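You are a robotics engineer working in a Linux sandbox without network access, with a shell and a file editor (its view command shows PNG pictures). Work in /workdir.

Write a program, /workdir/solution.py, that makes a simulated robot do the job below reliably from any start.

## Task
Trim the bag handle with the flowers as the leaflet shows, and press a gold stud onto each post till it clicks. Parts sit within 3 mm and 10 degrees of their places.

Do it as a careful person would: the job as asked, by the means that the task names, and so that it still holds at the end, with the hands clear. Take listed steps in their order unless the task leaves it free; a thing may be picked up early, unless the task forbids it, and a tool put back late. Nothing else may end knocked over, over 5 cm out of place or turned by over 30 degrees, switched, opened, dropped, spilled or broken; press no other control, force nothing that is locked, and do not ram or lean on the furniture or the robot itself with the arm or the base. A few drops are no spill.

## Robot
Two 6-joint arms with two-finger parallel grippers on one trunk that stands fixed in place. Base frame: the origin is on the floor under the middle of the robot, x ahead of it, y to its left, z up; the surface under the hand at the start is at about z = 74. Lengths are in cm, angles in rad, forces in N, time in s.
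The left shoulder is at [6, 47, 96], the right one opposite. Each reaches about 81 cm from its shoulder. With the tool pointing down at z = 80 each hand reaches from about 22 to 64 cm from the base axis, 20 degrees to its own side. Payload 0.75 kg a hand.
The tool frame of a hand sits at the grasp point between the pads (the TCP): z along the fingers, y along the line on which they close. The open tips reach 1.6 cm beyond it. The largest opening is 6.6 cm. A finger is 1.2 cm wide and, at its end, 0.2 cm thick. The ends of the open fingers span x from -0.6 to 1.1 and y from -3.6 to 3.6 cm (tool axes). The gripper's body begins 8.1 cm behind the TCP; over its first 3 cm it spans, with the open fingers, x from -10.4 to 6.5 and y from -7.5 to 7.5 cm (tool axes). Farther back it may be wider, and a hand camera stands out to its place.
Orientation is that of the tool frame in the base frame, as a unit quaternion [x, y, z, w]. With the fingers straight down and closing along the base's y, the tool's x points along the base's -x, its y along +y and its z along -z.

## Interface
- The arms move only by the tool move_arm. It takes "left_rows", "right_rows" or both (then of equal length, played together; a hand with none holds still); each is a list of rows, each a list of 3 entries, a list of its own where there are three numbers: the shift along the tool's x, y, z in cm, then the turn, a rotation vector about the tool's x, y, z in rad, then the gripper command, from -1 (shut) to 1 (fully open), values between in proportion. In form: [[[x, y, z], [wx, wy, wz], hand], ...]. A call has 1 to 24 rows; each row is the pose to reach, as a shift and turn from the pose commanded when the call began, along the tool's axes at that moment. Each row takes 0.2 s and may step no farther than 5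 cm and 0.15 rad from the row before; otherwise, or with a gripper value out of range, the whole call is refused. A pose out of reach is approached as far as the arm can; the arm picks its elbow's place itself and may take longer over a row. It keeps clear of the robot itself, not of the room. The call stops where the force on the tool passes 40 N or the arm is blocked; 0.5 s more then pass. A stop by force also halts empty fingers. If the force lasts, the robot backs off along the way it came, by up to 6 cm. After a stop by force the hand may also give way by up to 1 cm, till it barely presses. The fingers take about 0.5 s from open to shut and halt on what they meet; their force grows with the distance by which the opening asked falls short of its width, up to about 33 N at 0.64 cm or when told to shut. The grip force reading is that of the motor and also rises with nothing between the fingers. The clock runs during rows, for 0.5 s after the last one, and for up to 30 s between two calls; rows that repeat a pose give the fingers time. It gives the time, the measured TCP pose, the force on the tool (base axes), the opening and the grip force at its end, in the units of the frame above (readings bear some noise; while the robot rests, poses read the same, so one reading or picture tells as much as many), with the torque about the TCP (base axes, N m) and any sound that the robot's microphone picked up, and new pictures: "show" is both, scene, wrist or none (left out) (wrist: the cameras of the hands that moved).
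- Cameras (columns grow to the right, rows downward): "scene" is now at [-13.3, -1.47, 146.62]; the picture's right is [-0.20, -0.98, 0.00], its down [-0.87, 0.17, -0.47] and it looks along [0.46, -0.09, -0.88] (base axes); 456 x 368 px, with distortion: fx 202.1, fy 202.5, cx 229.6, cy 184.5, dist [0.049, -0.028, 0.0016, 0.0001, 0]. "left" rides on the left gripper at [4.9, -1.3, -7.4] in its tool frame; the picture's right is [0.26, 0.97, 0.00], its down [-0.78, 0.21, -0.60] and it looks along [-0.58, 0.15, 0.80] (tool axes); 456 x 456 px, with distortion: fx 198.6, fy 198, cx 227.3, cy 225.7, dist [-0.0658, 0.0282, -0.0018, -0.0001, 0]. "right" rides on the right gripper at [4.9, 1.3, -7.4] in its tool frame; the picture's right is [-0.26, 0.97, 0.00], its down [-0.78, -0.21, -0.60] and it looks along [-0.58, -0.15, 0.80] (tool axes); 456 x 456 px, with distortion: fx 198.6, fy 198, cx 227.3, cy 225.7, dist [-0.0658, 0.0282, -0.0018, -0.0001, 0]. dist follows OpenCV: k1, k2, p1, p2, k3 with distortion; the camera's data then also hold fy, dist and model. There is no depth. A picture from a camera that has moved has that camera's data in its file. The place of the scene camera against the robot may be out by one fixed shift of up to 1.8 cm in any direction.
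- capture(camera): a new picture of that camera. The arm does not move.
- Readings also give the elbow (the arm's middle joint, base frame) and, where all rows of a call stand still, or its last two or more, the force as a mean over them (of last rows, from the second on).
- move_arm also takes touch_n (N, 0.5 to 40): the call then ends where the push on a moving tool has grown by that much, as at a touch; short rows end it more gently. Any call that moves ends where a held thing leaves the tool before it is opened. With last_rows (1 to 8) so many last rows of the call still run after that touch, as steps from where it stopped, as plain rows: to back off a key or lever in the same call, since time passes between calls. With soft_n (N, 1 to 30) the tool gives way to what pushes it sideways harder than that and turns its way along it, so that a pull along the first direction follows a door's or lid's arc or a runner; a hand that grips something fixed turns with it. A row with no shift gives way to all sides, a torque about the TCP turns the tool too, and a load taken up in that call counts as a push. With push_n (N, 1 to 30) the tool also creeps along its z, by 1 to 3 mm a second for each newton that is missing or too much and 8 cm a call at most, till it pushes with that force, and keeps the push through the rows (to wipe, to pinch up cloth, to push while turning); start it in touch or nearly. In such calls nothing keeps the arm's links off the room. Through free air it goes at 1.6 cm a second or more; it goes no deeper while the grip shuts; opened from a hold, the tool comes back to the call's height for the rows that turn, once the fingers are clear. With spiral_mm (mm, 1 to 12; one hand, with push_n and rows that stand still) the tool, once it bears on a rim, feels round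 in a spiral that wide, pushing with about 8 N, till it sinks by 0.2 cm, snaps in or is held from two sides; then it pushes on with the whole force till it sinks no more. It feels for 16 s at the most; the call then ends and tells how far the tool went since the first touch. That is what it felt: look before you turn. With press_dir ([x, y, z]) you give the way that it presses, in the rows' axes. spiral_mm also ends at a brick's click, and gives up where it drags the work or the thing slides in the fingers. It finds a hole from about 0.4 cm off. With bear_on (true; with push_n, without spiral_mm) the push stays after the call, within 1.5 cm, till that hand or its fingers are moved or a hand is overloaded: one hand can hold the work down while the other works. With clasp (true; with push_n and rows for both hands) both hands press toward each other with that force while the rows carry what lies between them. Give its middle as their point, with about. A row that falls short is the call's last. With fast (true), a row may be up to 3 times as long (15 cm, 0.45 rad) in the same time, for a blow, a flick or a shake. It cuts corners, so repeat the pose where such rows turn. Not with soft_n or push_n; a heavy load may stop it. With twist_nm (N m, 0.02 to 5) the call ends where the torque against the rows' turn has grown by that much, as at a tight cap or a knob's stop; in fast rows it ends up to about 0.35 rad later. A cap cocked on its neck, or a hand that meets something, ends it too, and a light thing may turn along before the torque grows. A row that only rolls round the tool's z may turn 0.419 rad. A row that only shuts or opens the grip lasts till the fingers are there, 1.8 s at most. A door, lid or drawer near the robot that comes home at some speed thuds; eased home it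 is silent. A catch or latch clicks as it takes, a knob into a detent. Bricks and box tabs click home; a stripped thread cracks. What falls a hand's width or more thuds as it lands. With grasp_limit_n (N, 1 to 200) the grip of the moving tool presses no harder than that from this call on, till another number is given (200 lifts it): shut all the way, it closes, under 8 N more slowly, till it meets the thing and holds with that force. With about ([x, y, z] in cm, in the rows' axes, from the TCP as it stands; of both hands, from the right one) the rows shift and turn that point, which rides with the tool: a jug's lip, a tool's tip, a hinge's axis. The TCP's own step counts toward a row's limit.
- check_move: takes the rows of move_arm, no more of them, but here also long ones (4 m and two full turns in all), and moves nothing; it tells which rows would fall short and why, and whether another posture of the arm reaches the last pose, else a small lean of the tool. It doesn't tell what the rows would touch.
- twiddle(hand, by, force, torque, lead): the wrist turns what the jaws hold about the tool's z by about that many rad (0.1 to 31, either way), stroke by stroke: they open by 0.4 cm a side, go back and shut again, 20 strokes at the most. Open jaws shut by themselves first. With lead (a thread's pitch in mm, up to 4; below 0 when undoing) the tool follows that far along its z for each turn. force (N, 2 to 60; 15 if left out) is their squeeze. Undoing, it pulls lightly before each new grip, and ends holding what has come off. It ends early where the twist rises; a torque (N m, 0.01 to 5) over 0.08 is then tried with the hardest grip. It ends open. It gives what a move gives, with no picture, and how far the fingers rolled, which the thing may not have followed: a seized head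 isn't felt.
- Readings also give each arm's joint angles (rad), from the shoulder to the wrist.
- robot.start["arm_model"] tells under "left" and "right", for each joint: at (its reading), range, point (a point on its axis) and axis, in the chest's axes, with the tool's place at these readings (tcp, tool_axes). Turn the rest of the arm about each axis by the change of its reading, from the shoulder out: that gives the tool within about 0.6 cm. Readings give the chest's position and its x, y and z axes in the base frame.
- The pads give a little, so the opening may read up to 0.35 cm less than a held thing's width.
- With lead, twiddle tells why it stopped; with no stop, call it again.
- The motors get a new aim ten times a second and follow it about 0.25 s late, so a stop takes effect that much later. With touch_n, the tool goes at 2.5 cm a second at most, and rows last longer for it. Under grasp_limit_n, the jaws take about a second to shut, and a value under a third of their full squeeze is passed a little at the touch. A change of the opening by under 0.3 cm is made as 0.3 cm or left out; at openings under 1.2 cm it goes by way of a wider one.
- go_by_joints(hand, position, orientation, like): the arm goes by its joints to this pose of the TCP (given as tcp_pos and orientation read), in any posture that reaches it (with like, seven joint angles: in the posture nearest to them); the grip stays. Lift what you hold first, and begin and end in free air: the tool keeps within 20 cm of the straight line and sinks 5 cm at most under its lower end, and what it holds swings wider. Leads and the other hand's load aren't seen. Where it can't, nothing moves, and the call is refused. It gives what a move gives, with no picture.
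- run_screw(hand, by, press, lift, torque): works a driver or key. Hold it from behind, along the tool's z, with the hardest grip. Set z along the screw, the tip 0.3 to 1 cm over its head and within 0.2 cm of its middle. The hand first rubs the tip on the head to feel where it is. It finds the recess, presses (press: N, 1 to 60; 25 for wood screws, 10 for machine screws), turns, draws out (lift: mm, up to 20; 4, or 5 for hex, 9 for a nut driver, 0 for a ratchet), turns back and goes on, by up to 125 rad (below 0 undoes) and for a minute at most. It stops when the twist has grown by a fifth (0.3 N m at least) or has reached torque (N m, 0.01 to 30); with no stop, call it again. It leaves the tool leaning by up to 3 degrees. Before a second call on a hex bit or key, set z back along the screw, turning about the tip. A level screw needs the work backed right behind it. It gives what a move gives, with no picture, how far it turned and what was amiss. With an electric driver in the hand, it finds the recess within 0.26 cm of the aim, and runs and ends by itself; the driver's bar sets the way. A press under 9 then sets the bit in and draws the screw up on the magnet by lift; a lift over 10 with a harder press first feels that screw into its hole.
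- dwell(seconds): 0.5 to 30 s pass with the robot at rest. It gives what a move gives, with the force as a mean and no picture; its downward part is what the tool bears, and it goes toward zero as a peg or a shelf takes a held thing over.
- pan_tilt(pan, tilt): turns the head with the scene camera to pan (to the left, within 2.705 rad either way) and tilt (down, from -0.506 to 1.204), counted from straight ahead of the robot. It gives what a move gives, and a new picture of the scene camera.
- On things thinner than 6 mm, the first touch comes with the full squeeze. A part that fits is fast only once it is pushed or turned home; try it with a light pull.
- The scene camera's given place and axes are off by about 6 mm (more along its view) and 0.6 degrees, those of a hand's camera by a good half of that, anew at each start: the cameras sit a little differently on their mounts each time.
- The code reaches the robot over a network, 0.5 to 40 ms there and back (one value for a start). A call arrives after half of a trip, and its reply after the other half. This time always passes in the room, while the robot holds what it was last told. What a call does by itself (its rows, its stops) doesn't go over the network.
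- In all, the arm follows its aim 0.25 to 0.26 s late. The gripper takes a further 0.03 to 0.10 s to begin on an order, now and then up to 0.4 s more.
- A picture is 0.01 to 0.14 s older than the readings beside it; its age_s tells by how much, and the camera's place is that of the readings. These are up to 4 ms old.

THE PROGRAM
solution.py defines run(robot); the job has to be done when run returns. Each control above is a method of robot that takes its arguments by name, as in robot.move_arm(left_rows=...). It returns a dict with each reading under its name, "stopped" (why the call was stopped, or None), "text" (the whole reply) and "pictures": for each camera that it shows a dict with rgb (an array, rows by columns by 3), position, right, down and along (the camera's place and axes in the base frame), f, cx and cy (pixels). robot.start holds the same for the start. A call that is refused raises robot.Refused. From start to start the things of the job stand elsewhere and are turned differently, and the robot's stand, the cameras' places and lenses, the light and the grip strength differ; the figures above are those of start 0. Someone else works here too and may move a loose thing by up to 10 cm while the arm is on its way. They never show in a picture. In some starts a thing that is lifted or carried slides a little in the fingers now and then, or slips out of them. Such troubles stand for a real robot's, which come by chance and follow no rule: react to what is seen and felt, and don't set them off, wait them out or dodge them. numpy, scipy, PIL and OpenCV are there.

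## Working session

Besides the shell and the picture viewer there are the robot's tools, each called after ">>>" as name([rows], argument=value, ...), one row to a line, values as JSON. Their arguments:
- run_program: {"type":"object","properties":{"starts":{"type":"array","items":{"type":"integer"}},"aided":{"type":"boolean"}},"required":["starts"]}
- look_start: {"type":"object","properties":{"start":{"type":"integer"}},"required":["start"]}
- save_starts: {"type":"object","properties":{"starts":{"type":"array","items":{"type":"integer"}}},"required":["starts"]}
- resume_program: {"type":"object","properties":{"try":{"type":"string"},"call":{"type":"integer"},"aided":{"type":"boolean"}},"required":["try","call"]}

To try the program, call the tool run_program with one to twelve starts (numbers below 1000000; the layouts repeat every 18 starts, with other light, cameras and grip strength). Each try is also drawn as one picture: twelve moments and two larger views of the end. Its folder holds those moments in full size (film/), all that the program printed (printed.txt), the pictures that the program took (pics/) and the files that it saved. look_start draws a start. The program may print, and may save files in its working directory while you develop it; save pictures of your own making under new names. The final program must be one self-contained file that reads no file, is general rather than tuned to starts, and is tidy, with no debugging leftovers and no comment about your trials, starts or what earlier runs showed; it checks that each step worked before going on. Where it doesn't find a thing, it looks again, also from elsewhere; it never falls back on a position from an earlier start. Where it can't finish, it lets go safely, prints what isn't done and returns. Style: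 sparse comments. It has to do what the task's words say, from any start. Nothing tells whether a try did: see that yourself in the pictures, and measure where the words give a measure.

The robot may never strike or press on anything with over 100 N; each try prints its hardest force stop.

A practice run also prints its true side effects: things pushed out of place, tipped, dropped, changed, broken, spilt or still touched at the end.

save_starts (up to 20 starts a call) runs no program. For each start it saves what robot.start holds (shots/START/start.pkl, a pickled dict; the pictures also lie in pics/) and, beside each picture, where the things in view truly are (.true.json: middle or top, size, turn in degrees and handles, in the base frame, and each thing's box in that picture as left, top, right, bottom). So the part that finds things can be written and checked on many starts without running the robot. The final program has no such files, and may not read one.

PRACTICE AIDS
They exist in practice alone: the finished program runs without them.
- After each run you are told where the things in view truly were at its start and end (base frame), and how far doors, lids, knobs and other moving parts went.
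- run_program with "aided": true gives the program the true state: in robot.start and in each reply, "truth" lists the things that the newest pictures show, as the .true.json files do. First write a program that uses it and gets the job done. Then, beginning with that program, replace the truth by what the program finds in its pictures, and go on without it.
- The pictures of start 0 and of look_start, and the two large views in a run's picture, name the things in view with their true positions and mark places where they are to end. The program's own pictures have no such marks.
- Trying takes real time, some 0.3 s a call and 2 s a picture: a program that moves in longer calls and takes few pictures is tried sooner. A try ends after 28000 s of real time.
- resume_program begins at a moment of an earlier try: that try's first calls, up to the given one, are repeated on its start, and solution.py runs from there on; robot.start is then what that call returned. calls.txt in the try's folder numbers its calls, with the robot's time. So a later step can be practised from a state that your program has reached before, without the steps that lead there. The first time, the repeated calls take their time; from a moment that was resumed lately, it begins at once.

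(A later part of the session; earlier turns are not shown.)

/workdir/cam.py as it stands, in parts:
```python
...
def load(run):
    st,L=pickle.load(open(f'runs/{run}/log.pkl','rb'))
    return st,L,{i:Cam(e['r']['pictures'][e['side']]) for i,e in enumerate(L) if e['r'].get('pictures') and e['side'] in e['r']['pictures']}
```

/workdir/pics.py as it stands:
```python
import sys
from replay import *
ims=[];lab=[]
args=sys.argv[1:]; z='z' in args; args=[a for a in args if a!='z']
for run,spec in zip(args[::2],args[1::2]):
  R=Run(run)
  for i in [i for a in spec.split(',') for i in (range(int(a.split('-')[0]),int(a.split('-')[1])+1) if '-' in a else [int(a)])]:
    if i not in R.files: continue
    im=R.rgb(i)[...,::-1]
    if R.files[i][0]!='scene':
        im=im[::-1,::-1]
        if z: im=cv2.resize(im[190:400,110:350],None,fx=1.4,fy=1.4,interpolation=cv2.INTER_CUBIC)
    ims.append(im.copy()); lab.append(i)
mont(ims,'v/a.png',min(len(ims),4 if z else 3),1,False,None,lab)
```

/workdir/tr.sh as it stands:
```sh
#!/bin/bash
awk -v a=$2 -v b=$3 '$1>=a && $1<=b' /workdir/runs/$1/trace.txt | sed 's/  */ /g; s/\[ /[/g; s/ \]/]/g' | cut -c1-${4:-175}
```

```bash
cd /workdir && ./tr.sh 021_start3 163 195; echo; ./tr.sh 021_start2 278 327
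```

```text
163 hndl 1 [54, 25, 72, 93, 68, 34, 0, 0] [59.25 17.69 75.7] d [0.1 -0.07 -0.05 0.07 0.09 0.13] rel 
163 part small yellow sh 0.94 [59.37 17.63 75.99] d [0.06 0.13 0. 0.57 0.65 -0.04] T(59.7 17.6 75.7 y-19 t0)
163 is_seated True
163 MOUNT the small red flower 2
163 TAKE the small red flower 2
163 choose left tilt 0.40 strain 0.30 [59.16 12.2 75.82]
165 part small red sh 0.95 [44.7 -2.25 75.21] d [0.16 -0.43 -0.19 -1.74 0.84 2.21] T(44.9 -2.3 75.4 y-105 t0)
165 part small pink sh 0.82 [50.63 -7.27 74.96] d [0.15 -0.78 -0.44 0.58 1.8 -2.97] T(50.5 -7.2 75.4 y-54 t0)
165 choose left tilt 0.40 strain 0.29 [59.16 12.2 75.82]
166 part small red sh 0.98 [44.79 -1.92 75.37] d [-0.09 0.33 0.17 -0.75 0.68 -0.68] T(44.9 -2.3 75.4 y-105 t0)
167 part small red sh 0.85 [44.92 -1.91 75.44] d [0.1 0.07 0.07 -0.5 0.51 -0.2] T(44.9 -2.3 75.4 y-105 t0)
168 part small red sh 0.98 [45.01 -1.86 75.59] d [0.05 0.08 0.16 0.23 0.21 -0.18] T(44.9 -2.3 75.4 y-105 t0)
169 part small red sh 0.95 [45.02 -1.88 75.61] d [0.02 -0.01 0.02 0.25 -0.09 0.31] T(44.9 -2.3 75.4 y-105 t0)
171 part small red sh 0.73 [45.05 -2.07 78.14] d [-0.06 -0.11 0.06 0.03 -0.3 -0.11] T(44.9 -2.5 77.9 y-105 t0)
171 opening 3.2
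171 THREAD the small red flower 2
172 !! move_arm stopped in row 9 (left hand): the held thing left the tool; the commanded pose is now the measured one []
173 SNAG the left arm was stopped
173 RECOVER
175 TAKE the small red flower 2
175 choose left tilt 0.40 strain 1.07 [59.16 12.2 75.82]
176 part small red sh 0.89 [56.25 9.6 75.05] d [0.15 0.28 -0.35 2.19 -4.5 1.86] T(56.6 9.0 74.8 y-96 t13)
176 choose left tilt 0.30 strain 0.94 [59.16 12.2 75.82]
177 part small red sh 0.76 [56.51 9.8 74.91] d [0.15 0.28 -0.16 -0.06 -3.59 -0.33] T(56.6 9.0 74.8 y-96 t13)
178 part small red sh 0.71 [56.74 9.99 74.91] d [0.14 0.27 -0.03 0.08 -2.24 -0.07] T(56.6 9.0 74.8 y-96 t13)
179 part small red sh 0.59 [56.93 10.1 75.] d [0.15 0.18 0.06 1. -2.71 0.58] T(56.6 9.0 74.8 y-96 t13)
180 part small red sh 0.51 [56.99 10.22 74.98] d [0.01 0.13 -0.03 0.76 -0.47 0.81] T(56.6 9.0 74.8 y-96 t13)
181 part small red sh 0.54 [57.09 10.28 74.9] d [0.05 0.08 -0.1 0.33 -0.01 0.08] T(56.6 9.0 74.8 y-96 t13)
182 part small red sh 0.52 [57.1 10.3 74.9] d [0.01 0.03 -0. -0.24 0.12 0.3] T(56.6 9.0 74.8 y-96 t13)
183 part small red sh 0.48 [57.06 10.29 74.9] d [-0.03 -0.02 0.01 0.55 0.2 -0.26] T(56.6 9.0 74.8 y-96 t13)
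185 part small red sh 0.62 [56.85 10.5 77.78] d [-0.26 -0.06 0.05 -0.47 1.34 -1.97] T(56.4 9.3 77.7 y-96 t12)
185 opening 3.2
185 THREAD the small red flower 2
186 part small red sh 0.75 [58.98 12.12 78.83] d [0.1 -0.11 -0.08 -0.2 0.78 0.11] T(58.8 12.0 78.8 y-161 t3)
186 hndl 2 [52, 26, 2, 0, 61, 76, 51, 12, 0] [59.28 12.17 75.6] d [0.03 0.11 0.08 -0.37 0.02 -0.28] rel [0.16 -0.49 3.2 -0.28 1.07 0.78]
186 hndl 2 [52, 26, 3, 0, 62, 75, 51, 12, 0] [59.28 12.17 75.6] d [0.03 1.51 0.08 -0.38 -0.01 -0.29] rel [0.16 -0.49 3.2 -0.28 1.09 0.79]
186 hndl 2 [52, 26, 1, 0, 62, 76, 51, 14, 0] [59.28 12.17 75.6] d [0.03 -1.29 0.08 -0.39 0.04 -0.28] rel [0.16 -0.49 3.21 -0.26 1.05 0.78]
187 part small red sh 0.77 [59.21 12.23 78.02] d [-0.03 -0.04 0.05 -0.13 0.78 -0.07] T(59.0 12.1 77.9 y-162 t2)
187 hndl 2 [49, 24, 0, 0, 59, 72, 47, 5, 0] [59.32 12.22 75.66] d [-0.05 0.04 0.06 -0.15 -0.13 -0.14] rel [0.08 -0.26 2.34 -0.07 1.2 0.21]
188 part small red sh 0.75 [59.36 12.32 77.6] d [-0.01 -0.02 0.05 -0.48 0.33 -0.03] T(59.2 12.2 77.4 y-162 t1)
188 hndl 2 [48, 11, 0, 0, 54, 73, 34, 11, 0] [59.38 12.2 75.67] d [0.02 0.06 0.01 -0.2 -0.04 -0.25] rel [-0.04 -0.14 1.93 -0.1 0.48 0.11]
189 part small red sh 0.75 [59.38 12.23 77.61] d [-0.04 -0.06 -0.01 0.11 0.24 0.27] T(59.2 12.1 77.5 y-162 t1)
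189 hndl 2 [47, 15, 0, 0, 57, 76, 44, 13, 0] [59.36 12.22 75.66] d [-0.01 -0.02 -0.01 -0.08 -0.06 -0.04] rel [0.07 -0.11 1.95 0.22 0.48 0.25]
190 part small red sh 0.68 [59.33 12.31 76.45] d [0.03 -0.02 0.06 0.35 -1.26 -0.02] T(59.2 12.1 76.2 y-163 t1)
190 hndl 2 [42, 6, 0, 0, 57, 78, 39, 4, 0] [59.35 12.37 75.67] d [-0.15 -0.01 0.02 0.08 0.06 0.19] rel [0.09 -0.07 0.77 0.19 -1.22 0.]
191 part small red sh 0.61 [59.36 12.28 76.26] d [-0.03 -0.01 -0.04 -0.02 -0.24 -0.38] T(59.2 12.1 76.0 y-163 t2)
191 hndl 2 [40, 5, 0, 0, 56, 79, 41, 3, 0] [59.37 12.4 75.69] d [-0.03 0.01 0.02 0.09 -0.04 0.01] rel [0.14 -0.04 0.57 0.21 -1.71 -0.57]
193 hndl 2 [59, 20, 0, 0, 65, 75, 71, 13, 0] [59.3 12.28 75.67] d [0.12 -0.07 -0.03 -0.14 -0.07 -0.01] rel 
193 part small red sh 0.96 [59.39 12.21 75.85] d [0.07 0.1 -0.11 0.44 0.05 -0.24] T(59.4 12.1 75.7 y-162 t0)
193 is_seated True
193 MOUNT the small pink flower 3
193 TAKE the small pink flower 3
193 choose left tilt 0.74 strain 0.76 [59.28 6.74 75.73]
195 part small pink sh 0.82 [50.38 -6.77 75.09] d [0.05 -0.41 -0.31 0.34 2.13 0.1] T(50.5 -7.2 75.4 y-54 t0)
195 choose left tilt 0.68 strain 0.69 [59.28 6.74 75.73]

279 part small pink sh 0.69 [43.8 3.89 77.7] d [-0.06 -0.02 -0.02 -0.27 -0.72 0.13] T(43.6 3.7 77.7 y-59 t1)
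279 opening 3.19
279 THREAD the small pink flower 3
280 part small pink sh 0.64 [59.19 1.63 78.69] d [0.13 0.05 -0.07 -0.17 -0.35 0.03] T(58.9 1.6 78.7 y-90 t1)
280 hndl 3 [45, 16, 0, 0, 0, 0, 68, 88, 46, 33] [59.44 1.56 75.47] d [0.01 0.06 0.11 -0.4 0.2 -0.24] rel [0.03 -0.36 3.21 0.17 -0.15 0.36]
280 hndl 3 [44, 16, 0, 0, 0, 0, 68, 88, 46, 34] [59.44 1.56 75.47] d [0.01 1.46 0.11 -0.46 0.22 -0.24] rel [0.03 -0.36 3.21 0.23 -0.16 0.37]
280 hndl 3 [43, 16, 0, 0, 0, 0, 68, 88, 47, 33] [59.44 1.56 75.47] d [0.01 -1.34 0.11 -0.4 0.19 -0.23] rel [0.03 -0.36 3.21 0.17 -0.13 0.36]
281 part small pink sh 0.67 [59.36 1.48 77.96] d [-0.04 -0.03 0.02 -0.35 -0.06 -0.43] T(59.1 1.4 77.9 y-91 t2)
281 hndl 3 [39, 15, 0, 0, 0, 0, 70, 84, 45, 26] [59.43 1.56 75.47] d [-0.01 -0.01 -0.01 0.01 -0.04 -0.02] rel [0.17 -0.17 2.48 -0.18 -0.15 -0.54]
282 part small pink sh 0.65 [59.43 1.57 77.41] d [0.03 0.03 0.02 -0.07 -0.17 0.3] T(59.1 1.5 77.4 y-91 t1)
282 hndl 3 [38, 12, 0, 0, 0, 0, 46, 87, 26, 19] [59.49 1.59 75.47] d [-0.03 0.05 0.01 0.02 0. 0.08] rel [0.09 -0.12 1.94 0.2 -0.25 -0.04]
283 part small pink sh 0.53 [59.58 1.58 76.41] d [-0.03 -0.01 0.03 -0.23 0.33 0.25] T(59.3 1.5 76.4 y-91 t1)
283 hndl 3 [36, 13, 0, 0, 0, 0, 52, 84, 13, 21] [59.5 1.65 75.48] d [-0.06 0.02 0.01 0.25 -0.02 -0.14] rel [0.1 0.05 0.93 -0.53 0.08 0.52]
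284 part small pink sh 0.35 [59.55 1.59 76.15] d [-0.02 -0.04 0.05 -0.21 -0.26 -0.57] T(59.3 1.5 76.1 y-90 t2)
284 hndl 3 [31, 4, 0, 0, 0, 0, 43, 81, 13, 15] [59.51 1.66 75.48] d [-0.01 0.01 -0. -0.06 0.03 -0.24] rel [0.06 0.05 0.62 -0.62 0.05 0.99]
286 hndl 3 [54, 15, 0, 0, 0, 0, 69, 91, 58, 52] [59.43 1.54 75.47] d [0.12 -0.09 -0.01 -0.19 -0.04 0.18] rel 
286 part small pink sh 0.91 [59.47 1.46 75.82] d [0.08 0.05 0.04 -0.2 0.35 0.18] T(59.4 1.4 75.7 y-98 t0)
286 is_seated False
286 TAKE the small pink flower 3
286 choose left tilt 0.74 strain 0.71 [59.43 1.54 75.77]
287 part small pink sh 0.79 [59.96 1. 75.56] d [-0.29 0.11 0.16 -2.44 0.77 -2.19] T(59.4 1.4 75.7 y-98 t0)
287 choose left tilt 0.74 strain 0.79 [59.43 1.54 75.77]
288 part small pink sh 0.83 [59.5 1.4 75.8] d [-0.34 -0.51 0.24 0.15 -0.34 -0.45] T(59.4 1.4 75.7 y-98 t0)
289 part small pink sh 0.68 [59.61 1.51 75.86] d [-0.12 0.1 0.07 0.8 -0.5 0.42] T(59.4 1.4 75.7 y-98 t0)
290 part small pink sh 0.58 [59.68 1.49 75.79] d [0.01 0.07 -0.08 -0.81 0.4 -0.12] T(59.4 1.4 75.7 y-98 t0)
291 part small pink sh 0.21 [59.65 1.55 75.7] d [-0.06 -0.03 -0.08 0.58 -0.45 -1.14] T(59.3 1.3 75.2 y-97 t24)
291 SNAG the small pink flower is lost from sight
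291 RECOVER
292 TAKE the small pink flower 3
292 choose left tilt 0.80 strain 0.81 [59.43 1.54 75.77]
293 part small pink sh 0.88 [59.79 1.41 75.45] d [0.08 -0.18 0.05 -1.87 0.43 0.81] T(59.4 1.4 75.7 y-100 t0)
293 choose left tilt 0.80 strain 0.82 [59.43 1.54 75.77]
294 part small pink sh 0.89 [59.71 1.42 75.52] d [-0.01 -0.08 0.07 0.72 -0.27 -0.16] T(59.4 1.4 75.7 y-100 t0)
295 part small pink sh 0.73 [59.63 1.58 75.67] d [-0.14 -0.11 0.15 -0.65 -0.78 -0.72] T(59.4 1.4 75.7 y-100 t0)
296 part small pink sh 0.78 [59.66 1.63 75.72] d [-0.05 0.02 0.05 0.26 0.32 0.58] T(59.4 1.4 75.7 y-100 t0)
297 part small pink sh 0.24 [59.44 1.57 75.85] d [0.09 -0.21 0.13 1.19 0.71 0.58] T(59.4 1.3 75.4 y-100 t21)
297 SNAG the small pink flower is lost from sight
297 RECOVER
298 TAKE the small pink flower 3
298 choose left tilt 0.74 strain 0.92 [59.43 1.54 75.77]
299 part small pink sh 0.77 [59.98 1.14 75.66] d [-0.32 0.24 0.26 -1.67 0.98 -3.07] T(59.4 1.5 75.7 y-99 t0)
299 choose left tilt 0.80 strain 0.99 [59.43 1.54 75.77]
300 part small pink sh 0.85 [59.58 1.43 75.78] d [-0.24 -0.43 0.12 0.23 -1.5 -0.64] T(59.4 1.5 75.7 y-99 t0)
301 part small pink sh 0.59 [59.63 1.59 75.89] d [-0.16 0.03 0.12 0.8 -0.37 1.17] T(59.4 1.5 75.7 y-99 t0)
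302 part small pink sh 0.58 [59.83 1.46 75.82] d [0.1 0.21 -0.08 0.62 0.9 -2.67] T(59.4 1.5 75.7 y-99 t0)
303 part small pink sh 0.46 [59.83 1.31 75.93] d [0.16 0.02 0.11 -0.41 1.42 -4.11] T(59.6 1.2 75.7 y-119 t0)
304 part small pink sh 0.65 [60.01 1.24 75.87] d [0.03 0.19 -0.06 -2.08 -0.89 -14.95] T(59.6 1.2 75.7 y-119 t0)
304 SNAG a pose is out of reach
304 RECOVER
305 TAKE the small pink flower 3
305 choose right tilt 0.86 strain 1.06 [59.11 1.23 75.55]
308 part small pink sh 0.78 [60.06 1.61 75.39] d [0.15 0.16 -0.01 -1.34 -0.81 -1.84] T(59.5 1.1 75.7 y-120 t0)
308 choose right tilt 0.86 strain 1.00 [59.11 1.23 75.55]
309 part small pink sh 0.75 [59.97 1.05 75.69] d [0.54 0.2 0.3 0.16 0.42 -0.23] T(59.5 1.1 75.7 y-120 t0)
310 part small pink sh 0.62 [59.92 1.14 75.68] d [-0.06 -0.09 -0.01 0.4 -0.14 0.07] T(59.5 1.1 75.7 y-120 t0)
311 part small pink sh 0.54 [59.91 1.17 75.7] d [-0.02 -0.02 0.02 0.52 -0.37 0.04] T(59.5 1.1 75.7 y-120 t0)
312 part small pink sh 0.56 [59.99 1.39 75.71] d [-0.24 -0.04 0.01 1.12 0.33 -0.93] T(59.5 1.1 75.7 y-120 t0)
313 part small pink sh 0.62 [60.12 1.42 75.67] d [-0.08 0.1 -0.05 1.28 0.79 -5.72] T(59.6 1.2 75.7 y-122 t0)
315 SNAG the small pink flower is not in the fingers
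315 RECOVER
317 TAKE the small pink flower 3
317 choose right tilt 0.80 strain 0.99 [59.11 1.23 75.55]
318 part small pink sh 0.88 [60.13 1.12 75.56] d [-0.09 -0.05 0.16 -0.51 3.63 0.2] T(59.6 1.3 75.7 y-123 t5)
318 choose right tilt 0.86 strain 1.41 [59.11 1.23 75.55]
319 part small pink sh 0.80 [59.99 1.18 75.78] d [-0.12 0.12 0.22 0.6 -0.18 0.16] T(59.6 1.3 75.7 y-123 t5)
320 part small pink sh 0.66 [59.91 1.3 75.84] d [-0.03 0.13 0.06 -0.19 -0.22 -0.6] T(59.6 1.3 75.7 y-123 t5)
321 part small pink sh 0.62 [59.99 1.31 75.85] d [0.07 -0.02 0.02 -0.85 -0.32 1.35] T(59.6 1.3 75.7 y-123 t5)
322 part small pink sh 0.62 [59.93 1.23 75.87] d [-0.08 -0.05 0.01 0.52 -0.43 -3.68] T(59.6 1.2 75.7 y-125 t5)
323 part small pink sh 0.56 [59.91 1.06 75.81] d [-0.08 -0.15 -0.07 0.08 -1.84 1.16] T(59.6 1.2 75.7 y-128 t0)
324 part small pink sh 0.55 [59.99 1.31 75.71] d [0.16 0.21 -0.09 -1.84 -1.67 -3.15] T(59.6 1.2 75.7 y-128 t0)
325 part small pink sh 0.59 [60.05 1.42 75.69] d [0.09 0.08 -0.02 -0.53 -1.69 -0.24] T(59.5 1.2 75.7 y-129 t0)
327 part small pink sh 0.59 [60.11 1.5 78.22] d [0.04 -0.13 -0.3 3.06 -0.16 -6.25] T(59.6 1.4 78.3 y-137 t1)
327 opening 3.19
327 THREAD the small pink flower 3
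```

```bash
cd /workdir && cat runs/021_start1/printed.txt | head -50; ./tr.sh 021_start1 238 330 | grep -v "^[0-9]* hndl.* 1\.[2-6][0-9] 0" | head -120
```

```text
245 snag something is in the way 
285 no click in grip
297 is_pressed False a gold stud
302 snag a gold stud has moved 
339 snag a gold stud missed its post 
374 snag a gold stud missed its post 
414 no click in grip
424 is_pressed False a gold stud
429 snag a gold stud has moved 
435 snag a gold stud is lost from sight 
447 snag a gold stud is not in the fingers 
451 snag a gold stud has moved 
456 snag a gold stud is lost from sight 
462 snag a gold stud is lost from sight 
472 snag the left arm was stopped stopped in row 6 (left hand): the held thing left the tool; th
514 snag a gold stud missed its post 
546 snag a gold stud missed its post 
576 snag a gold stud missed its post 
614 snag a gold stud missed its post 
648 snag a gold stud missed its post 
683 snag a gold stud missed its post 
717 snag a gold stud missed its post 
753 snag a gold stud missed its post 
Stopped: a gold stud would not go onto post 2. Not done: 4 studs.
seated 11 calls 760 cpu 167
238 hndl 4 [102, 30, 47, 76, 43, 55, 46, 83, 47, 87, 64] [49.03 -13.44 75.41] d [-0.11 -0.04 0.1 -0.28 -0.01 0.07] rel 
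238 part small blue sh 0.92 [49.08 -13.44 75.62] d [0. 0.04 -0.09 -0.78 -0.17 -0.3] T(49.5 -14.2 75.7 y-13 t0)
238 is_seated True
238 MOUNT a gold stud 0
238 TAKE a gold stud 0
238 choose left tilt -0.45 strain 0.76 [49.38 8.37 76.27]
241 part stud gold sh 0.88 [23.13 1.99 74.2] d [-0.07 -0.01 0.2 -0. -0. -0.] T(23.5 2.2 74.0 y-49 t0)
241 choose left tilt -0.45 strain 0.76 [49.38 8.37 76.27]
242 part stud gold sh 0.88 [23.41 2.25 73.47] d [0.28 0.26 -0.73 -0. 0. -0.] T(23.5 2.2 74.0 y-49 t0)
243 part stud gold sh 0.85 [23.51 2.27 73.46] d [0.1 0.02 -0.01 -0. -0. 0.] T(23.5 2.2 74.0 y-49 t0)
244 part stud gold sh 0.83 [23.55 2.36 73.49] d [0.04 0.09 0.03 -0. -0. -0.] T(23.5 2.2 74.0 y-49 t0)
245 SNAG something is in the way
245 RECOVER
246 TAKE a gold stud 0
246 choose left tilt -0.45 strain 0.77 [49.38 8.37 76.27]
248 part stud gold sh 1.00 [23.07 2.15 73.59] d [-0.13 0.15 -0.41 -0. 0. -0.] T(23.5 2.2 74.0 y-49 t0)
248 choose left tilt -0.45 strain 0.82 [49.38 8.37 76.27]
249 part stud gold sh 0.81 [23.38 2.27 73.36] d [0.31 0.12 -0.23 -0. -0. -0.] T(23.5 2.2 74.0 y-49 t0)
250 part stud gold sh 0.77 [23.42 2.22 73.71] d [0.03 -0.05 0.35 -0. 0. 0.] T(23.5 2.2 74.0 y-49 t0)
251 part stud gold sh 0.75 [23.45 2.22 73.87] d [0.03 0.01 0.16 -0. 0. 0.] T(23.5 2.2 74.0 y-49 t0)
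252 part stud gold sh 0.75 [23.42 2.21 73.94] d [-0.03 -0.01 0.07 -0. 0. 0.] T(23.5 2.2 74.0 y-49 t0)
253 part stud gold sh 0.60 [23.43 2.21 73.87] d [0. 0. -0.07 -0. 0. 0.] T(23.5 2.2 74.0 y-49 t0)
254 part stud gold sh 0.79 [23.38 2.22 74.17] d [-0.05 0.01 0.3 -0. 0. 0.] T(23.5 2.2 74.0 y-49 t0)
256 part stud gold sh 0.42 [23.4 2.18 77.06] d [0.02 -0.04 -0.17 0.03 0.16 -0.] T(23.5 2.1 77.1 y-47 t1)
256 opening 1.39
256 THREAD a gold stud 0
257 part stud gold sh 0.42 [49.42 8.59 78.56] d [0.15 0.03 -0.03 -0. -0.23 -0.] T(49.3 8.4 78.4 y43 t1)
257 hndl 0 [35, 29, 52, 46, 76, 92, 21, 25, 0, 0, 0, 0] [49.51 8.29 75.8] d [0.1 0.12 0.33 1.02 -0.32 0.11] rel [-0.07 -0.08 2.79 -1.13 0.83 0.51]
257 hndl 0 [34, 29, 51, 46, 76, 92, 21, 25, 0, 0, 0, 0] [49.51 8.28 75.8] d [0.1 -1.28 0.33 1.05 -0.33 0.1] rel [-0.08 -0.08 2.79 -1.15 0.84 0.52]
258 part stud gold sh 0.54 [49.4 8.49 78.01] d [0.16 0.04 0.03 -0.01 -0.14 0.] T(49.3 8.3 77.7 y43 t1)
258 hndl 0 [43, 29, 51, 50, 74, 92, 16, 14, 0, 0, 0, 0] [49.44 8.34 75.75] d [-0.05 -0.08 -0.05 0.1 0.03 0.05] rel [-0.09 -0.05 2.26 -0.58 0.68 0.77]
259 part stud gold sh 0.46 [49.3 8.48 77.24] d [0.01 0.02 -0.02 -0. -0.33 -0.] T(49.2 8.3 77.0 y43 t2)
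259 hndl 0 [37, 28, 49, 46, 74, 92, 8, 0, 0, 0, 0, 0] [49.48 8.34 75.75] d [-0. 0.04 -0. 0.04 -0.07 0.05] rel [-0.1 -0.18 1.49 -0.27 0.78 0.29]
260 part stud gold sh 0.46 [49.62 8.36 77.78] d [0.02 -0.03 0.08 0.02 -0.3 0.] T(49.5 8.2 77.5 y42 t2)
260 hndl 0 [44, 29, 48, 53, 75, 92, 14, 20, 0, 0, 0, 0] [49.48 8.33 75.78] d [0.01 -0. 0.03 0.09 -0.02 -0.04] rel [0.04 0.13 1.99 0.01 0.46 0.11]
261 part stud gold sh 0.42 [49.57 8.35 77.49] d [0.01 -0.02 0.04 0.03 -0.24 0.] T(49.4 8.2 77.1 y42 t3)
261 hndl 0 [42, 29, 50, 47, 76, 92, 18, 14, 0, 0, 0, 0] [49.5 8.35 75.75] d [-0.02 0.02 -0.03 0.03 0.08 0.] rel [0.07 0.04 1.69 -0.09 -0.01 0.3]
262 part stud gold sh 0.42 [49.38 8.43 77.36] d [-0.02 0.03 0.02 -0.01 -0.13 -0.] T(49.3 8.3 77.0 y42 t3)
262 hndl 0 [38, 29, 49, 48, 75, 93, 13, 9, 0, 0, 0, 0] [49.48 8.34 75.77] d [0.01 -0.01 0.01 -0.02 -0.01 0.02] rel [-0.06 -0.08 1.58 -0.01 0.02 -0.4]
263 part stud gold sh 0.46 [49.62 8.28 77.01] d [0.02 0.02 -0. 0. -0. -0.] T(49.5 8.1 76.7 y42 t3)
264 part stud gold sh 0.44 [49.65 8.37 76.95] d [-0.01 0.01 0.05 -0.01 0.33 0.] T(49.6 8.2 76.6 y42 t3)
264 hndl 0 [41, 27, 49, 48, 74, 88, 8, 0, 0, 0, 0, 0] [49.62 8.33 75.74] d [-0.04 0.09 -0.02 -0.07 -0.23 -0.22] rel [-0. 0.03 1.16 0.23 0.17 0.17]
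265 part stud gold sh 0.42 [49.71 8.31 76.87] d [0.02 0. -0. 0. -0.21 -0.] T(49.6 8.1 76.5 y42 t3)
265 hndl 0 [41, 28, 48, 51, 73, 89, 9, 0, 0, 0, 0, 0] [49.66 8.27 75.76] d [0.07 0.04 0.01 -0.08 0.07 -0.02] rel [0.01 0.04 1.12 0.36 0. 0.21]
266 !! move_arm None ['heard: snap']
267 IS_PRESSED a gold stud 0
268 is_pressed True
268 MOUNT a gold stud 1
268 TAKE a gold stud 1
268 choose left tilt 0.40 strain 0.16 [49.41 2.69 76.37]
271 part stud gold sh 1.00 [32.46 -8.89 74.01] d [0.26 -0.49 0.01 -0. 0. -0.] T(32.6 -8.9 74.0 y-154 t0)
271 choose left tilt 0.40 strain 0.14 [49.41 2.69 76.37]
272 part stud gold sh 1.00 [32.55 -8.79 74.13] d [0.09 0.11 0.12 0. -0. -0.] T(32.6 -8.9 74.0 y-154 t0)
273 part stud gold sh 0.96 [32.62 -8.73 74.28] d [0.07 0.06 0.15 -0. 0. 0.] T(32.6 -8.9 74.0 y-154 t0)
274 part stud gold sh 0.90 [32.69 -8.68 74.26] d [0.06 0.05 -0.02 -0. -0. 0.] T(32.6 -8.9 74.0 y-154 t0)
275 part stud gold sh 0.81 [32.66 -8.64 74.34] d [-0.03 0.05 0.08 -0. 0. -0.] T(32.6 -8.9 74.0 y-154 t0)
277 part stud gold sh 0.69 [32.69 -8.71 78.07] d [-0.17 -0.05 0.01 -0.03 -0.08 0.] T(32.6 -8.9 77.8 y-153 t0)
277 opening 1.36
277 THREAD a gold stud 1
278 part stud gold sh 0.38 [49.45 2.74 79.02] d [0.07 0.03 -0.06 -0.02 0.03 -0.] T(49.4 2.5 78.9 y-123 t2)
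278 hndl 1 [50, 22, 67, 78, 54, 85, 39, 53, 29, 45, 13, 0] [49.61 2.67 75.58] d [0.03 0.2 0.01 -0.55 0.14 -0.21] rel [0.07 -0.33 3.49 0.67 -0.3 0.18]
278 hndl 1 [51, 22, 67, 78, 54, 85, 41, 55, 29, 45, 13, 0] [49.61 2.67 75.58] d [0.03 1.6 0.01 -0.57 0.13 -0.21] rel [0.08 -0.33 3.49 0.7 -0.3 0.19]
278 hndl 1 [51, 21, 67, 78, 53, 85, 39, 53, 29, 45, 13, 0] [49.61 2.67 75.58] d [0.03 -1.2 0.01 -0.58 0.13 -0.21] rel [0.08 -0.33 3.49 0.71 -0.3 0.19]
279 part stud gold sh 0.25 [49.75 2.68 78.07] d [0.07 0.01 -0.07 -0.01 0.07 0.] T(49.7 2.5 77.9 y-123 t2)
279 hndl 1 [49, 17, 66, 77, 43, 71, 29, 46, 17, 24, 0, 0] [49.62 2.68 75.56] d [-0.01 0. -0.02 -0.08 0.14 -0.01] rel [0.1 -0.01 2.59 0.17 -0.13 -0.05]
280 part stud gold sh 0.25 [49.67 2.66 77.47] d [0.09 0.04 -0.01 0. -0.11 0.] T(49.6 2.4 77.2 y-123 t2)
280 hndl 1 [48, 14, 66, 72, 37, 65, 24, 35, 12, 13, 0, 0] [49.65 2.64 75.58] d [0.03 0.03 0.02 0.05 -0. -0.07] rel [0.11 -0.1 1.9 -0.17 -0.18 0.24]
281 part stud gold sh 0.12 [49.7 2.58 76.68] d [0.02 -0.06 0.17 0.02 0. -0.] T(49.6 2.5 76.3 y-123 t2)
281 hndl 1 [41, 15, 61, 67, 31, 43, 24, 18, 0, 0, 0, 0] [49.66 2.69 75.59] d [-0.05 0.01 0.02 0.01 0.12 0.04] rel [0.1 -0.05 0.91 0.08 -0.03 -0.31]
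282 part stud gold sh 0.06 [49.64 2.61 76.48] d [-0.02 -0.01 0.01 0. -0.04 0.] T(49.6 2.5 76.2 y-123 t2)
282 hndl 1 [44, 14, 61, 70, 33, 43, 24, 17, 0, 0, 0, 0] [49.66 2.7 75.6] d [-0.01 0. 0. -0.02 0.01 0.03] rel [0.09 -0.05 0.87 0.1 -0.04 -0.34]
285 IS_PRESSED a gold stud 1
288 hndl 1 [66, 22, 67, 78, 64, 92, 36, 68, 25, 29, 30, 34] [49.57 2.79 75.59] d [-0.09 -0.09 -0.01 0.1 -0.18 0.36] rel 
288 hndl 1 [66, 22, 67, 79, 63, 92, 35, 69, 25, 28, 30, 33] [49.57 2.79 75.59] d [-0.09 1.31 -0.01 0.05 -0.17 0.36] rel 
288 hndl 1 [66, 22, 67, 78, 63, 92, 38, 66, 25, 29, 30, 34] [49.57 2.79 75.59] d [-0.09 -1.49 -0.01 0.06 -0.18 0.36] rel 
289 hndl 1 [57, 16, 63, 72, 68, 90, 39, 53, 22, 27, 28, 33] [49.6 2.82 75.59] d [-0.04 0.02 0. 0.05 0.07 0.05] rel 
290 hndl 1 [58, 20, 67, 74, 59, 90, 33, 50, 23, 20, 25, 32] [49.6 2.83 75.61] d [-0.01 -0. 0.02 -0.05 0.08 0.01] rel 
291 hndl 1 [57, 19, 66, 73, 59, 88, 36, 49, 20, 23, 29, 31] [49.59 2.82 75.59] d [0.02 -0. -0.02 -0.06 -0. 0.01] rel 
294 hndl 1 [61, 24, 66, 72, 62, 93, 42, 62, 25, 27, 29, 33] [49.62 2.83 75.64] d [-0.02 0.03 0.06 0.03 -0.05 0.] rel 
294 hndl 1 [61, 23, 66, 73, 62, 93, 42, 58, 26, 27, 29, 33] [49.63 2.83 75.64] d [-0.02 -1.37 0.06 0.04 -0.05 -0.01] rel 
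295 hndl 1 [56, 20, 64, 73, 59, 89, 39, 53, 21, 27, 31, 34] [49.59 2.83 75.6] d [0.01 -0.03 -0.04 0.08 -0.04 -0.03] rel 
297 is_pressed False
297 TAKE a gold stud 1
297 choose left tilt 0.40 strain 0.06 [49.59 2.83 76.4]
299 part stud gold sh 0.38 [41.77 6.37 73.86] d [-0.63 0.17 -0.14 -0. -0. 0.] T(42.0 6.5 74.0 y-87 t87)
299 part stud gold sh 0.31 [53.56 1.54 74.17] d [0.16 -0.06 0.17 -0. 0. 0.] T(49.6 8.2 76.1 y43 t0)
299 part stud gold sh 0.19 [53.35 3.83 73.82] d [-0.05 0.23 -0.18 -0. -0. -0.] T(49.6 8.2 76.1 y43 t0)
299 SEARCH a gold stud
302 part stud gold sh 0.77 [41.71 6.09 73.51] d [0.11 -0.11 -0.49 -0. -0. 0.] T(42.0 6.5 74.0 y-87 t87)
302 SNAG a gold stud has moved
302 RECOVER
302 TAKE a gold stud 1
302 choose left tilt 0.30 strain 0.32 [49.59 2.83 76.4]
303 part stud gold sh 0.77 [41.73 6.67 74.06] d [-0.07 -0.13 0.06 -0. 0. 0.] T(42.0 6.5 74.0 y-87 t87)
303 choose left tilt 0.30 strain 0.32 [49.59 2.83 76.4]
304 part stud gold sh 0.75 [42. 6.65 73.79] d [0.27 -0.03 -0.27 -0. 0. 0.] T(42.0 6.5 74.0 y-87 t87)
305 part stud gold sh 0.79 [42.07 6.74 73.86] d [0.07 0.1 0.07 -0. 0. -0.] T(42.0 6.5 74.0 y-87 t87)
306 part stud gold sh 0.60 [42.07 6.79 74.02] d [0. 0.05 0.16 0. -0. -0.] T(42.0 6.5 74.0 y-87 t87)
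307 part stud gold sh 0.56 [42.06 6.79 74.03] d [-0.01 -0. 0.01 -0. -0. 0.] T(42.0 6.5 74.0 y-87 t87)
309 part stud gold sh 0.27 [41.91 6.8 77.86] d [-0.03 -0.06 0.11 -0.01 0.06 -0.] T(41.9 6.5 77.7 y-87 t88)
309 opening 1.66
309 THREAD a gold stud 1
310 part stud gold sh 0.42 [49.43 3.01 79.17] d [-0.06 0.07 0.1 -0.03 0.13 -0.] T(49.5 2.8 79.0 y-101 t90)
310 hndl 1 [66, 23, 69, 78, 55, 85, 30, 47, 17, 13, 0, 0] [49.51 2.72 75.58] d [0.11 -0.08 -0.03 -0.48 0.04 -0.29] rel [-0.13 -0.19 3.48 0.26 0.47 0.68]
310 hndl 1 [66, 23, 70, 79, 55, 84, 31, 47, 17, 12, 0, 0] [49.51 2.72 75.58] d [0.11 1.32 -0.03 -0.5 0.03 -0.29] rel [-0.13 -0.19 3.48 0.28 0.47 0.68]
310 hndl 1 [66, 26, 70, 79, 55, 84, 32, 47, 17, 13, 0, 0] [49.51 2.72 75.58] d [0.11 -1.48 -0.03 -0.55 0.03 -0.3] rel [-0.13 -0.19 3.48 0.33 0.47 0.69]
311 part stud gold sh 0.27 [49.52 2.72 78.2] d [0.01 -0.03 0.07 0.01 0.04 0.] T(49.5 2.6 78.0 y-102 t90)
311 hndl 1 [55, 17, 66, 78, 42, 73, 26, 28, 8, 0, 0, 0] [49.54 2.74 75.6] d [-0.02 0.02 0.02 -0.12 -0.11 -0.22] rel [0.05 -0.14 2.52 0.28 0.12 0.31]
312 part stud gold sh 0.21 [49.55 2.73 77.51] d [0.02 -0.09 0.08 0.02 -0.03 -0.] T(49.5 2.6 77.3 y-102 t90)
312 hndl 1 [55, 17, 68, 71, 42, 65, 20, 21, 0, 0, 0, 0] [49.6 2.77 75.58] d [-0.03 0.06 -0.01 0.07 0.12 0.08] rel [-0.01 -0.12 1.84 -0.13 0.06 -0.01]
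313 part stud gold sh 0.06 [49.71 2.59 77.] d [0.1 -0. 0.11 -0. 0.12 -0.] T(49.6 2.5 76.8 y-102 t90)
314 part stud gold sh 0.04 [49.71 2.7 76.9] d [0.01 -0.01 0.02 0. -0.01 0.] T(49.7 2.5 76.8 y-102 t90)
315 part stud gold sh 0.27 [49.48 2.72 77.7] d [0.02 -0.06 0.07 0.03 -0.09 -0.] T(49.5 2.6 77.5 y-102 t91)
315 hndl 1 [57, 19, 71, 72, 50, 66, 25, 27, 1, 0, 0, 0] [49.42 2.8 75.63] d [0.01 -0.14 0.04 0.11 -0.04 0.11] rel [0.07 -0.02 2. -0.38 0.19 -0.28]
316 part stud gold sh 0.17 [49.46 2.79 77.4] d [0.03 -0.03 0.04 -0. 0.02 0.] T(49.4 2.7 77.2 y-102 t90)
316 hndl 1 [57, 17, 68, 68, 39, 59, 19, 20, 0, 0, 0, 0] [49.42 2.85 75.61] d [-0.05 0.01 -0.01 0.15 0.03 0.04] rel [0.06 -0.05 1.75 -0.27 -0.09 -0.22]
317 part stud gold sh 0.06 [49.63 2.77 77.02] d [0.13 -0.01 0.14 -0. 0.13 -0.] T(49.5 2.6 76.8 y-102 t89)
317 hndl 1 [56, 16, 68, 73, 41, 54, 19, 20, 0, 0, 0, 0] [49.43 2.86 75.59] d [-0.01 0.01 -0.02 0.13 0.01 -0.05] rel [0.08 0.03 1.29 -0.03 -0.4 -0.06]
318 part stud gold sh 0.21 [49.68 2.91 76.89] d [0.06 0.05 0.02 -0.02 0. 0.] T(49.6 2.7 76.8 y-102 t89)
319 part stud gold sh 0.31 [49.6 2.77 77.92] d [0.03 -0.16 0.08 0. 0.09 -0.] T(49.6 2.8 77.7 y-102 t90)
```

```bash
cd /workdir && python3 pics.py 021_start1 276-282,288,303,307,309,312,313 z
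```

```text
(no output)
```

View /workdir/v/a.png

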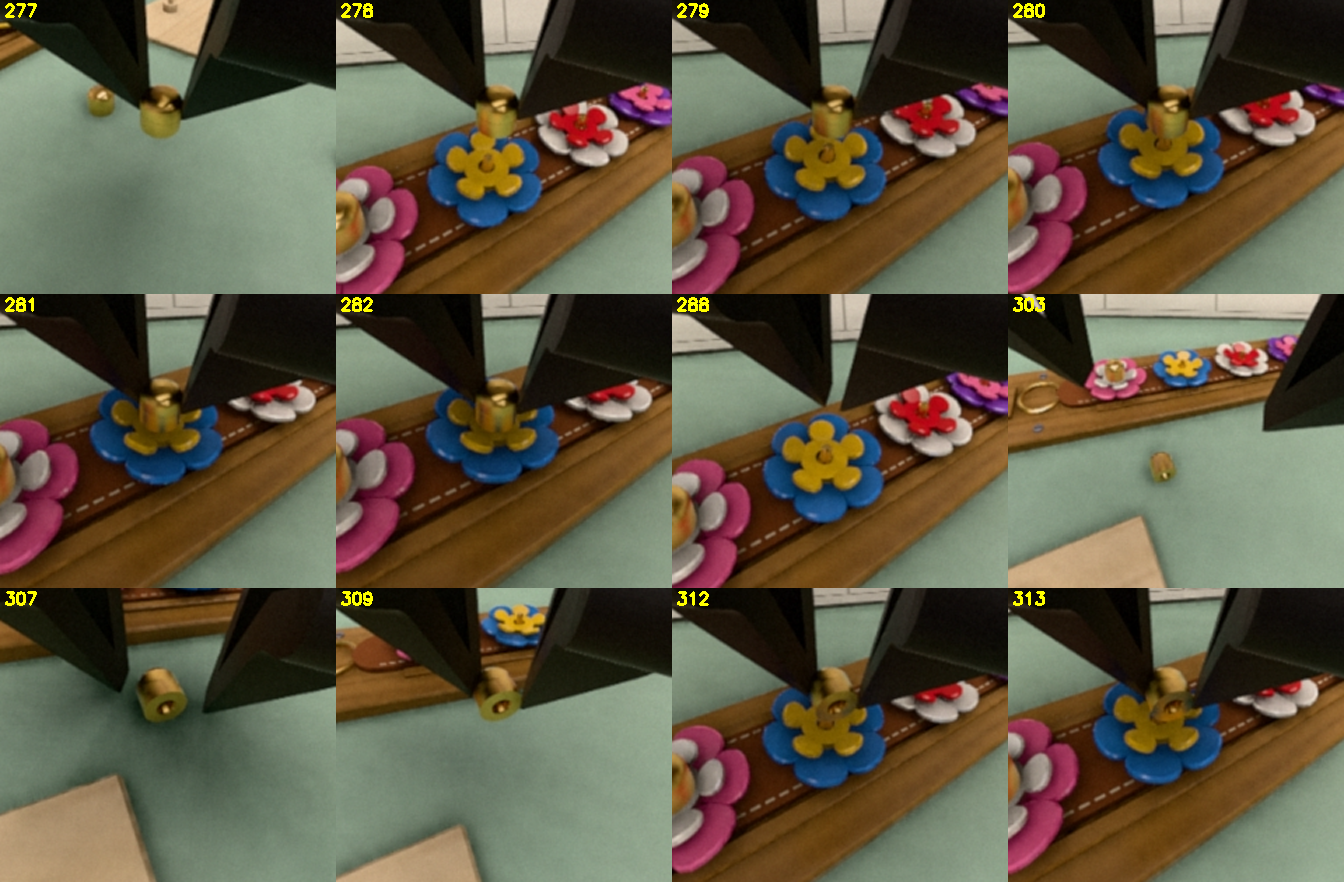

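```bash
cd /workdir && cat > t_slip.py <<'E'
import sys,pickle,glob,numpy as np
for d in sorted(glob.glob('runs/0*')):
    if d.split('/')[1][:3]<sys.argv[1]: continue
    try: st,L,F=pickle.load(open(d+'/log.pkl','rb'))
    except Exception: continue
    t0=None;n=0
    for i,(name,kw,r) in enumerate(L):
        if 'grasp_limit_n' in kw: t0=r['time'];i0=i;n+=1;kind=r.get('left_opening') if 'left_rows' in kw else r.get('right_opening')
        if 'left the tool' in (r.get('stopped') or ''):
            s='left' if 'left_rows' in kw else 'right'
            print(d[5:],'call',i+1,'grasp#',n,'+%d calls'%(i-i0),'dt %.1f'%(r['time']-t0),'w',kind,'row',r['stopped'].split()[3],'of',len(kw[s+'_rows']),r[s+'_tcp_pos'],r[s+'_opening'])
    print('   ',d[5:],n,'grasps') if n>8 and len(sys.argv)>2 else 0
E
python3 t_slip.py 000 v; grep -n "HOLDS\|GRIPS =" -A1 src_v2/f_plan.py | head; ls runs/019_start0 | head; grep -n "RELEASE =\|HOLDS =\|^GRIPS" runs/019_start0/*.py
```

```text
    014_start14 11 grasps
015_start4 call 48 grasp# 3 +3 calls dt 6.3 w 4.55 row 9 of 14 [39.41, 2.11, 81.17] 1.57
015_start4 call 64 grasp# 4 +0 calls dt 0.0 w 2.34 row 1 of 3 [38.82, -0.25, 76.2] 2.34
015_start4 call 148 grasp# 9 +0 calls dt 0.0 w 1.23 row 1 of 3 [37.72, 1.82, 76.29] 1.23
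015_start4 call 161 grasp# 10 +0 calls dt 0.0 w 1.89 row 1 of 3 [37.17, 2.86, 76.22] 1.89
11:GRIPS = {'large': (0.15, 0.55, 4.52, 6.6), 'small': (0.22, 0.5, 3.1, 5.2), 'stud': (0.35, 0.5, 1.36, 3.4)}
12-# Turns from a petal to the tool at which the fingers sit firmly.
calls.txt
film
film.png
log.pkl
pics
printed.txt
solution.py
trace.txt
728:GRIPS = {'large': (0.15, 0.55, 4.52, 6.0), 'small': (0.22, 0.5, 3.1, 4.7), 'stud': (0.35, 0.5, 1.36, 3.0)}
826:RELEASE = {'large': 0.3, 'small': 0.62, 'stud': 0.8}Traceback (most recent call last):
  File "/workdir/t_slip.py", line 11, in <module>
    print(d[5:],'call',i+1,'grasp#',n,'+%d calls'%(i-i0),'dt %.1f'%(r['time']-t0),'w',kind,'row',r['stopped'].split()[3],'of',len(kw[s+'_rows']),r[s+'_tcp_pos'],r[s+'_opening'])
                                                                                                                                  ~~^^^^^^^^^^^
KeyError: 'right_rows'
```

```bash
cd /workdir && sed -i "s/s='left' if 'left_rows' in kw else 'right'/s='left' if 'left hand' in r['stopped'] else 'right'/; s/len(kw\[s+'_rows'\])/len(kw.get(s+'_rows',[]))/" t_slip.py && python3 t_slip.py 000 v; grep -n "SPIN" -r runs/019_start0/solution.py | head -4; grep -h "left the tool" runs/*/trace.txt | cut -c1-200 | head -5
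```

```text
    014_start14 11 grasps
015_start4 call 48 grasp# 3 +3 calls dt 6.3 w 4.55 row 9 of 14 [39.41, 2.11, 81.17] 1.57
015_start4 call 64 grasp# 4 +0 calls dt 0.0 w 2.34 row 1 of 3 [38.82, -0.25, 76.2] 2.34
015_start4 call 148 grasp# 9 +0 calls dt 0.0 w 1.23 row 1 of 3 [37.72, 1.82, 76.29] 1.23
015_start4 call 161 grasp# 10 +0 calls dt 0.0 w 1.89 row 1 of 3 [37.17, 2.86, 76.22] 1.89
015_start4 call 162 grasp# 10 +1 calls dt 0.6 w 1.89 row the of 0 [37.16, 2.82, 76.26] 0.0
    015_start4 28 grasps
    015_start8 15 grasps
    019_start0 23 grasps
    019_start2 12 grasps
    019_start3 25 grasps
019_start4 call 87 grasp# 5 +6 calls dt 12.6 w 4.51 row 4 of 6 [58.77, -12.39, 78.68] 1.19
    019_start4 20 grasps
019_start7 call 230 grasp# 13 +3 calls dt 5.4 w 3.1 row 7 of 12 [45.22, -13.75, 81.74] 0.4
    019_start7 13 grasps
    019_start9 22 grasps
020_start0 call 75 grasp# 8 +0 calls dt 0.0 w 1.78 row 1 of 3 [40.29, -7.94, 77.14] 1.78
    020_start0 16 grasps
020_start3 call 29 grasp# 3 +0 calls dt 0.0 w 1.04 row 2 of 3 [45.39, -1.48, 77.74] 1.04
020_start3 call 30 grasp# 3 +1 calls dt 0.7 w 1.04 row the of 0 [45.82, -1.45, 78.28] 0.34
    020_start3 11 grasps
021_start1 call 471 grasp# 19 +1 calls dt 1.6 w 1.38 row 6 of 9 [40.95, 15.8, 79.22] 0.0
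    021_start1 20 grasps
    021_start13 16 grasps
021_start2 call 16 grasp# 1 +2 calls dt 5.3 w 4.49 row 11 of 12 [59.26, 18.3, 80.9] 0.27
021_start2 call 134 grasp# 8 +2 calls dt 5.5 w 4.49 row 8 of 10 [58.45, -4.03, 80.91] 0.0
    021_start2 26 grasps
021_start3 call 172 grasp# 11 +2 calls dt 5.0 w 3.2 row 9 of 11 [58.51, 12.3, 80.79] 0.0
    021_start3 19 grasps
    021_start5 18 grasps
    021_start9 24 grasps
730:SPINS = {'large': (0.0,), 'small': (np.pi / 10, -np.pi / 10), 'stud': (0.0,)}
804:    for spin in SPINS[kind]:
48 !! move_arm stopped in row 9 (left hand): the held thing left the tool; the commanded pose is now the measured one []
64 !! move_arm stopped in row 1 (right hand): the held thing left the tool; the commanded pose is now the measured one []
148 !! move_arm stopped in row 1 (right hand): the held thing left the tool; the commanded pose is now the measured one []
161 !! move_arm stopped in row 1 (right hand): the held thing left the tool; the commanded pose is now the measured one []
162 !! go_by_joints stopped (right hand): the held thing left the tool; the commanded pose is now the measured one []
```

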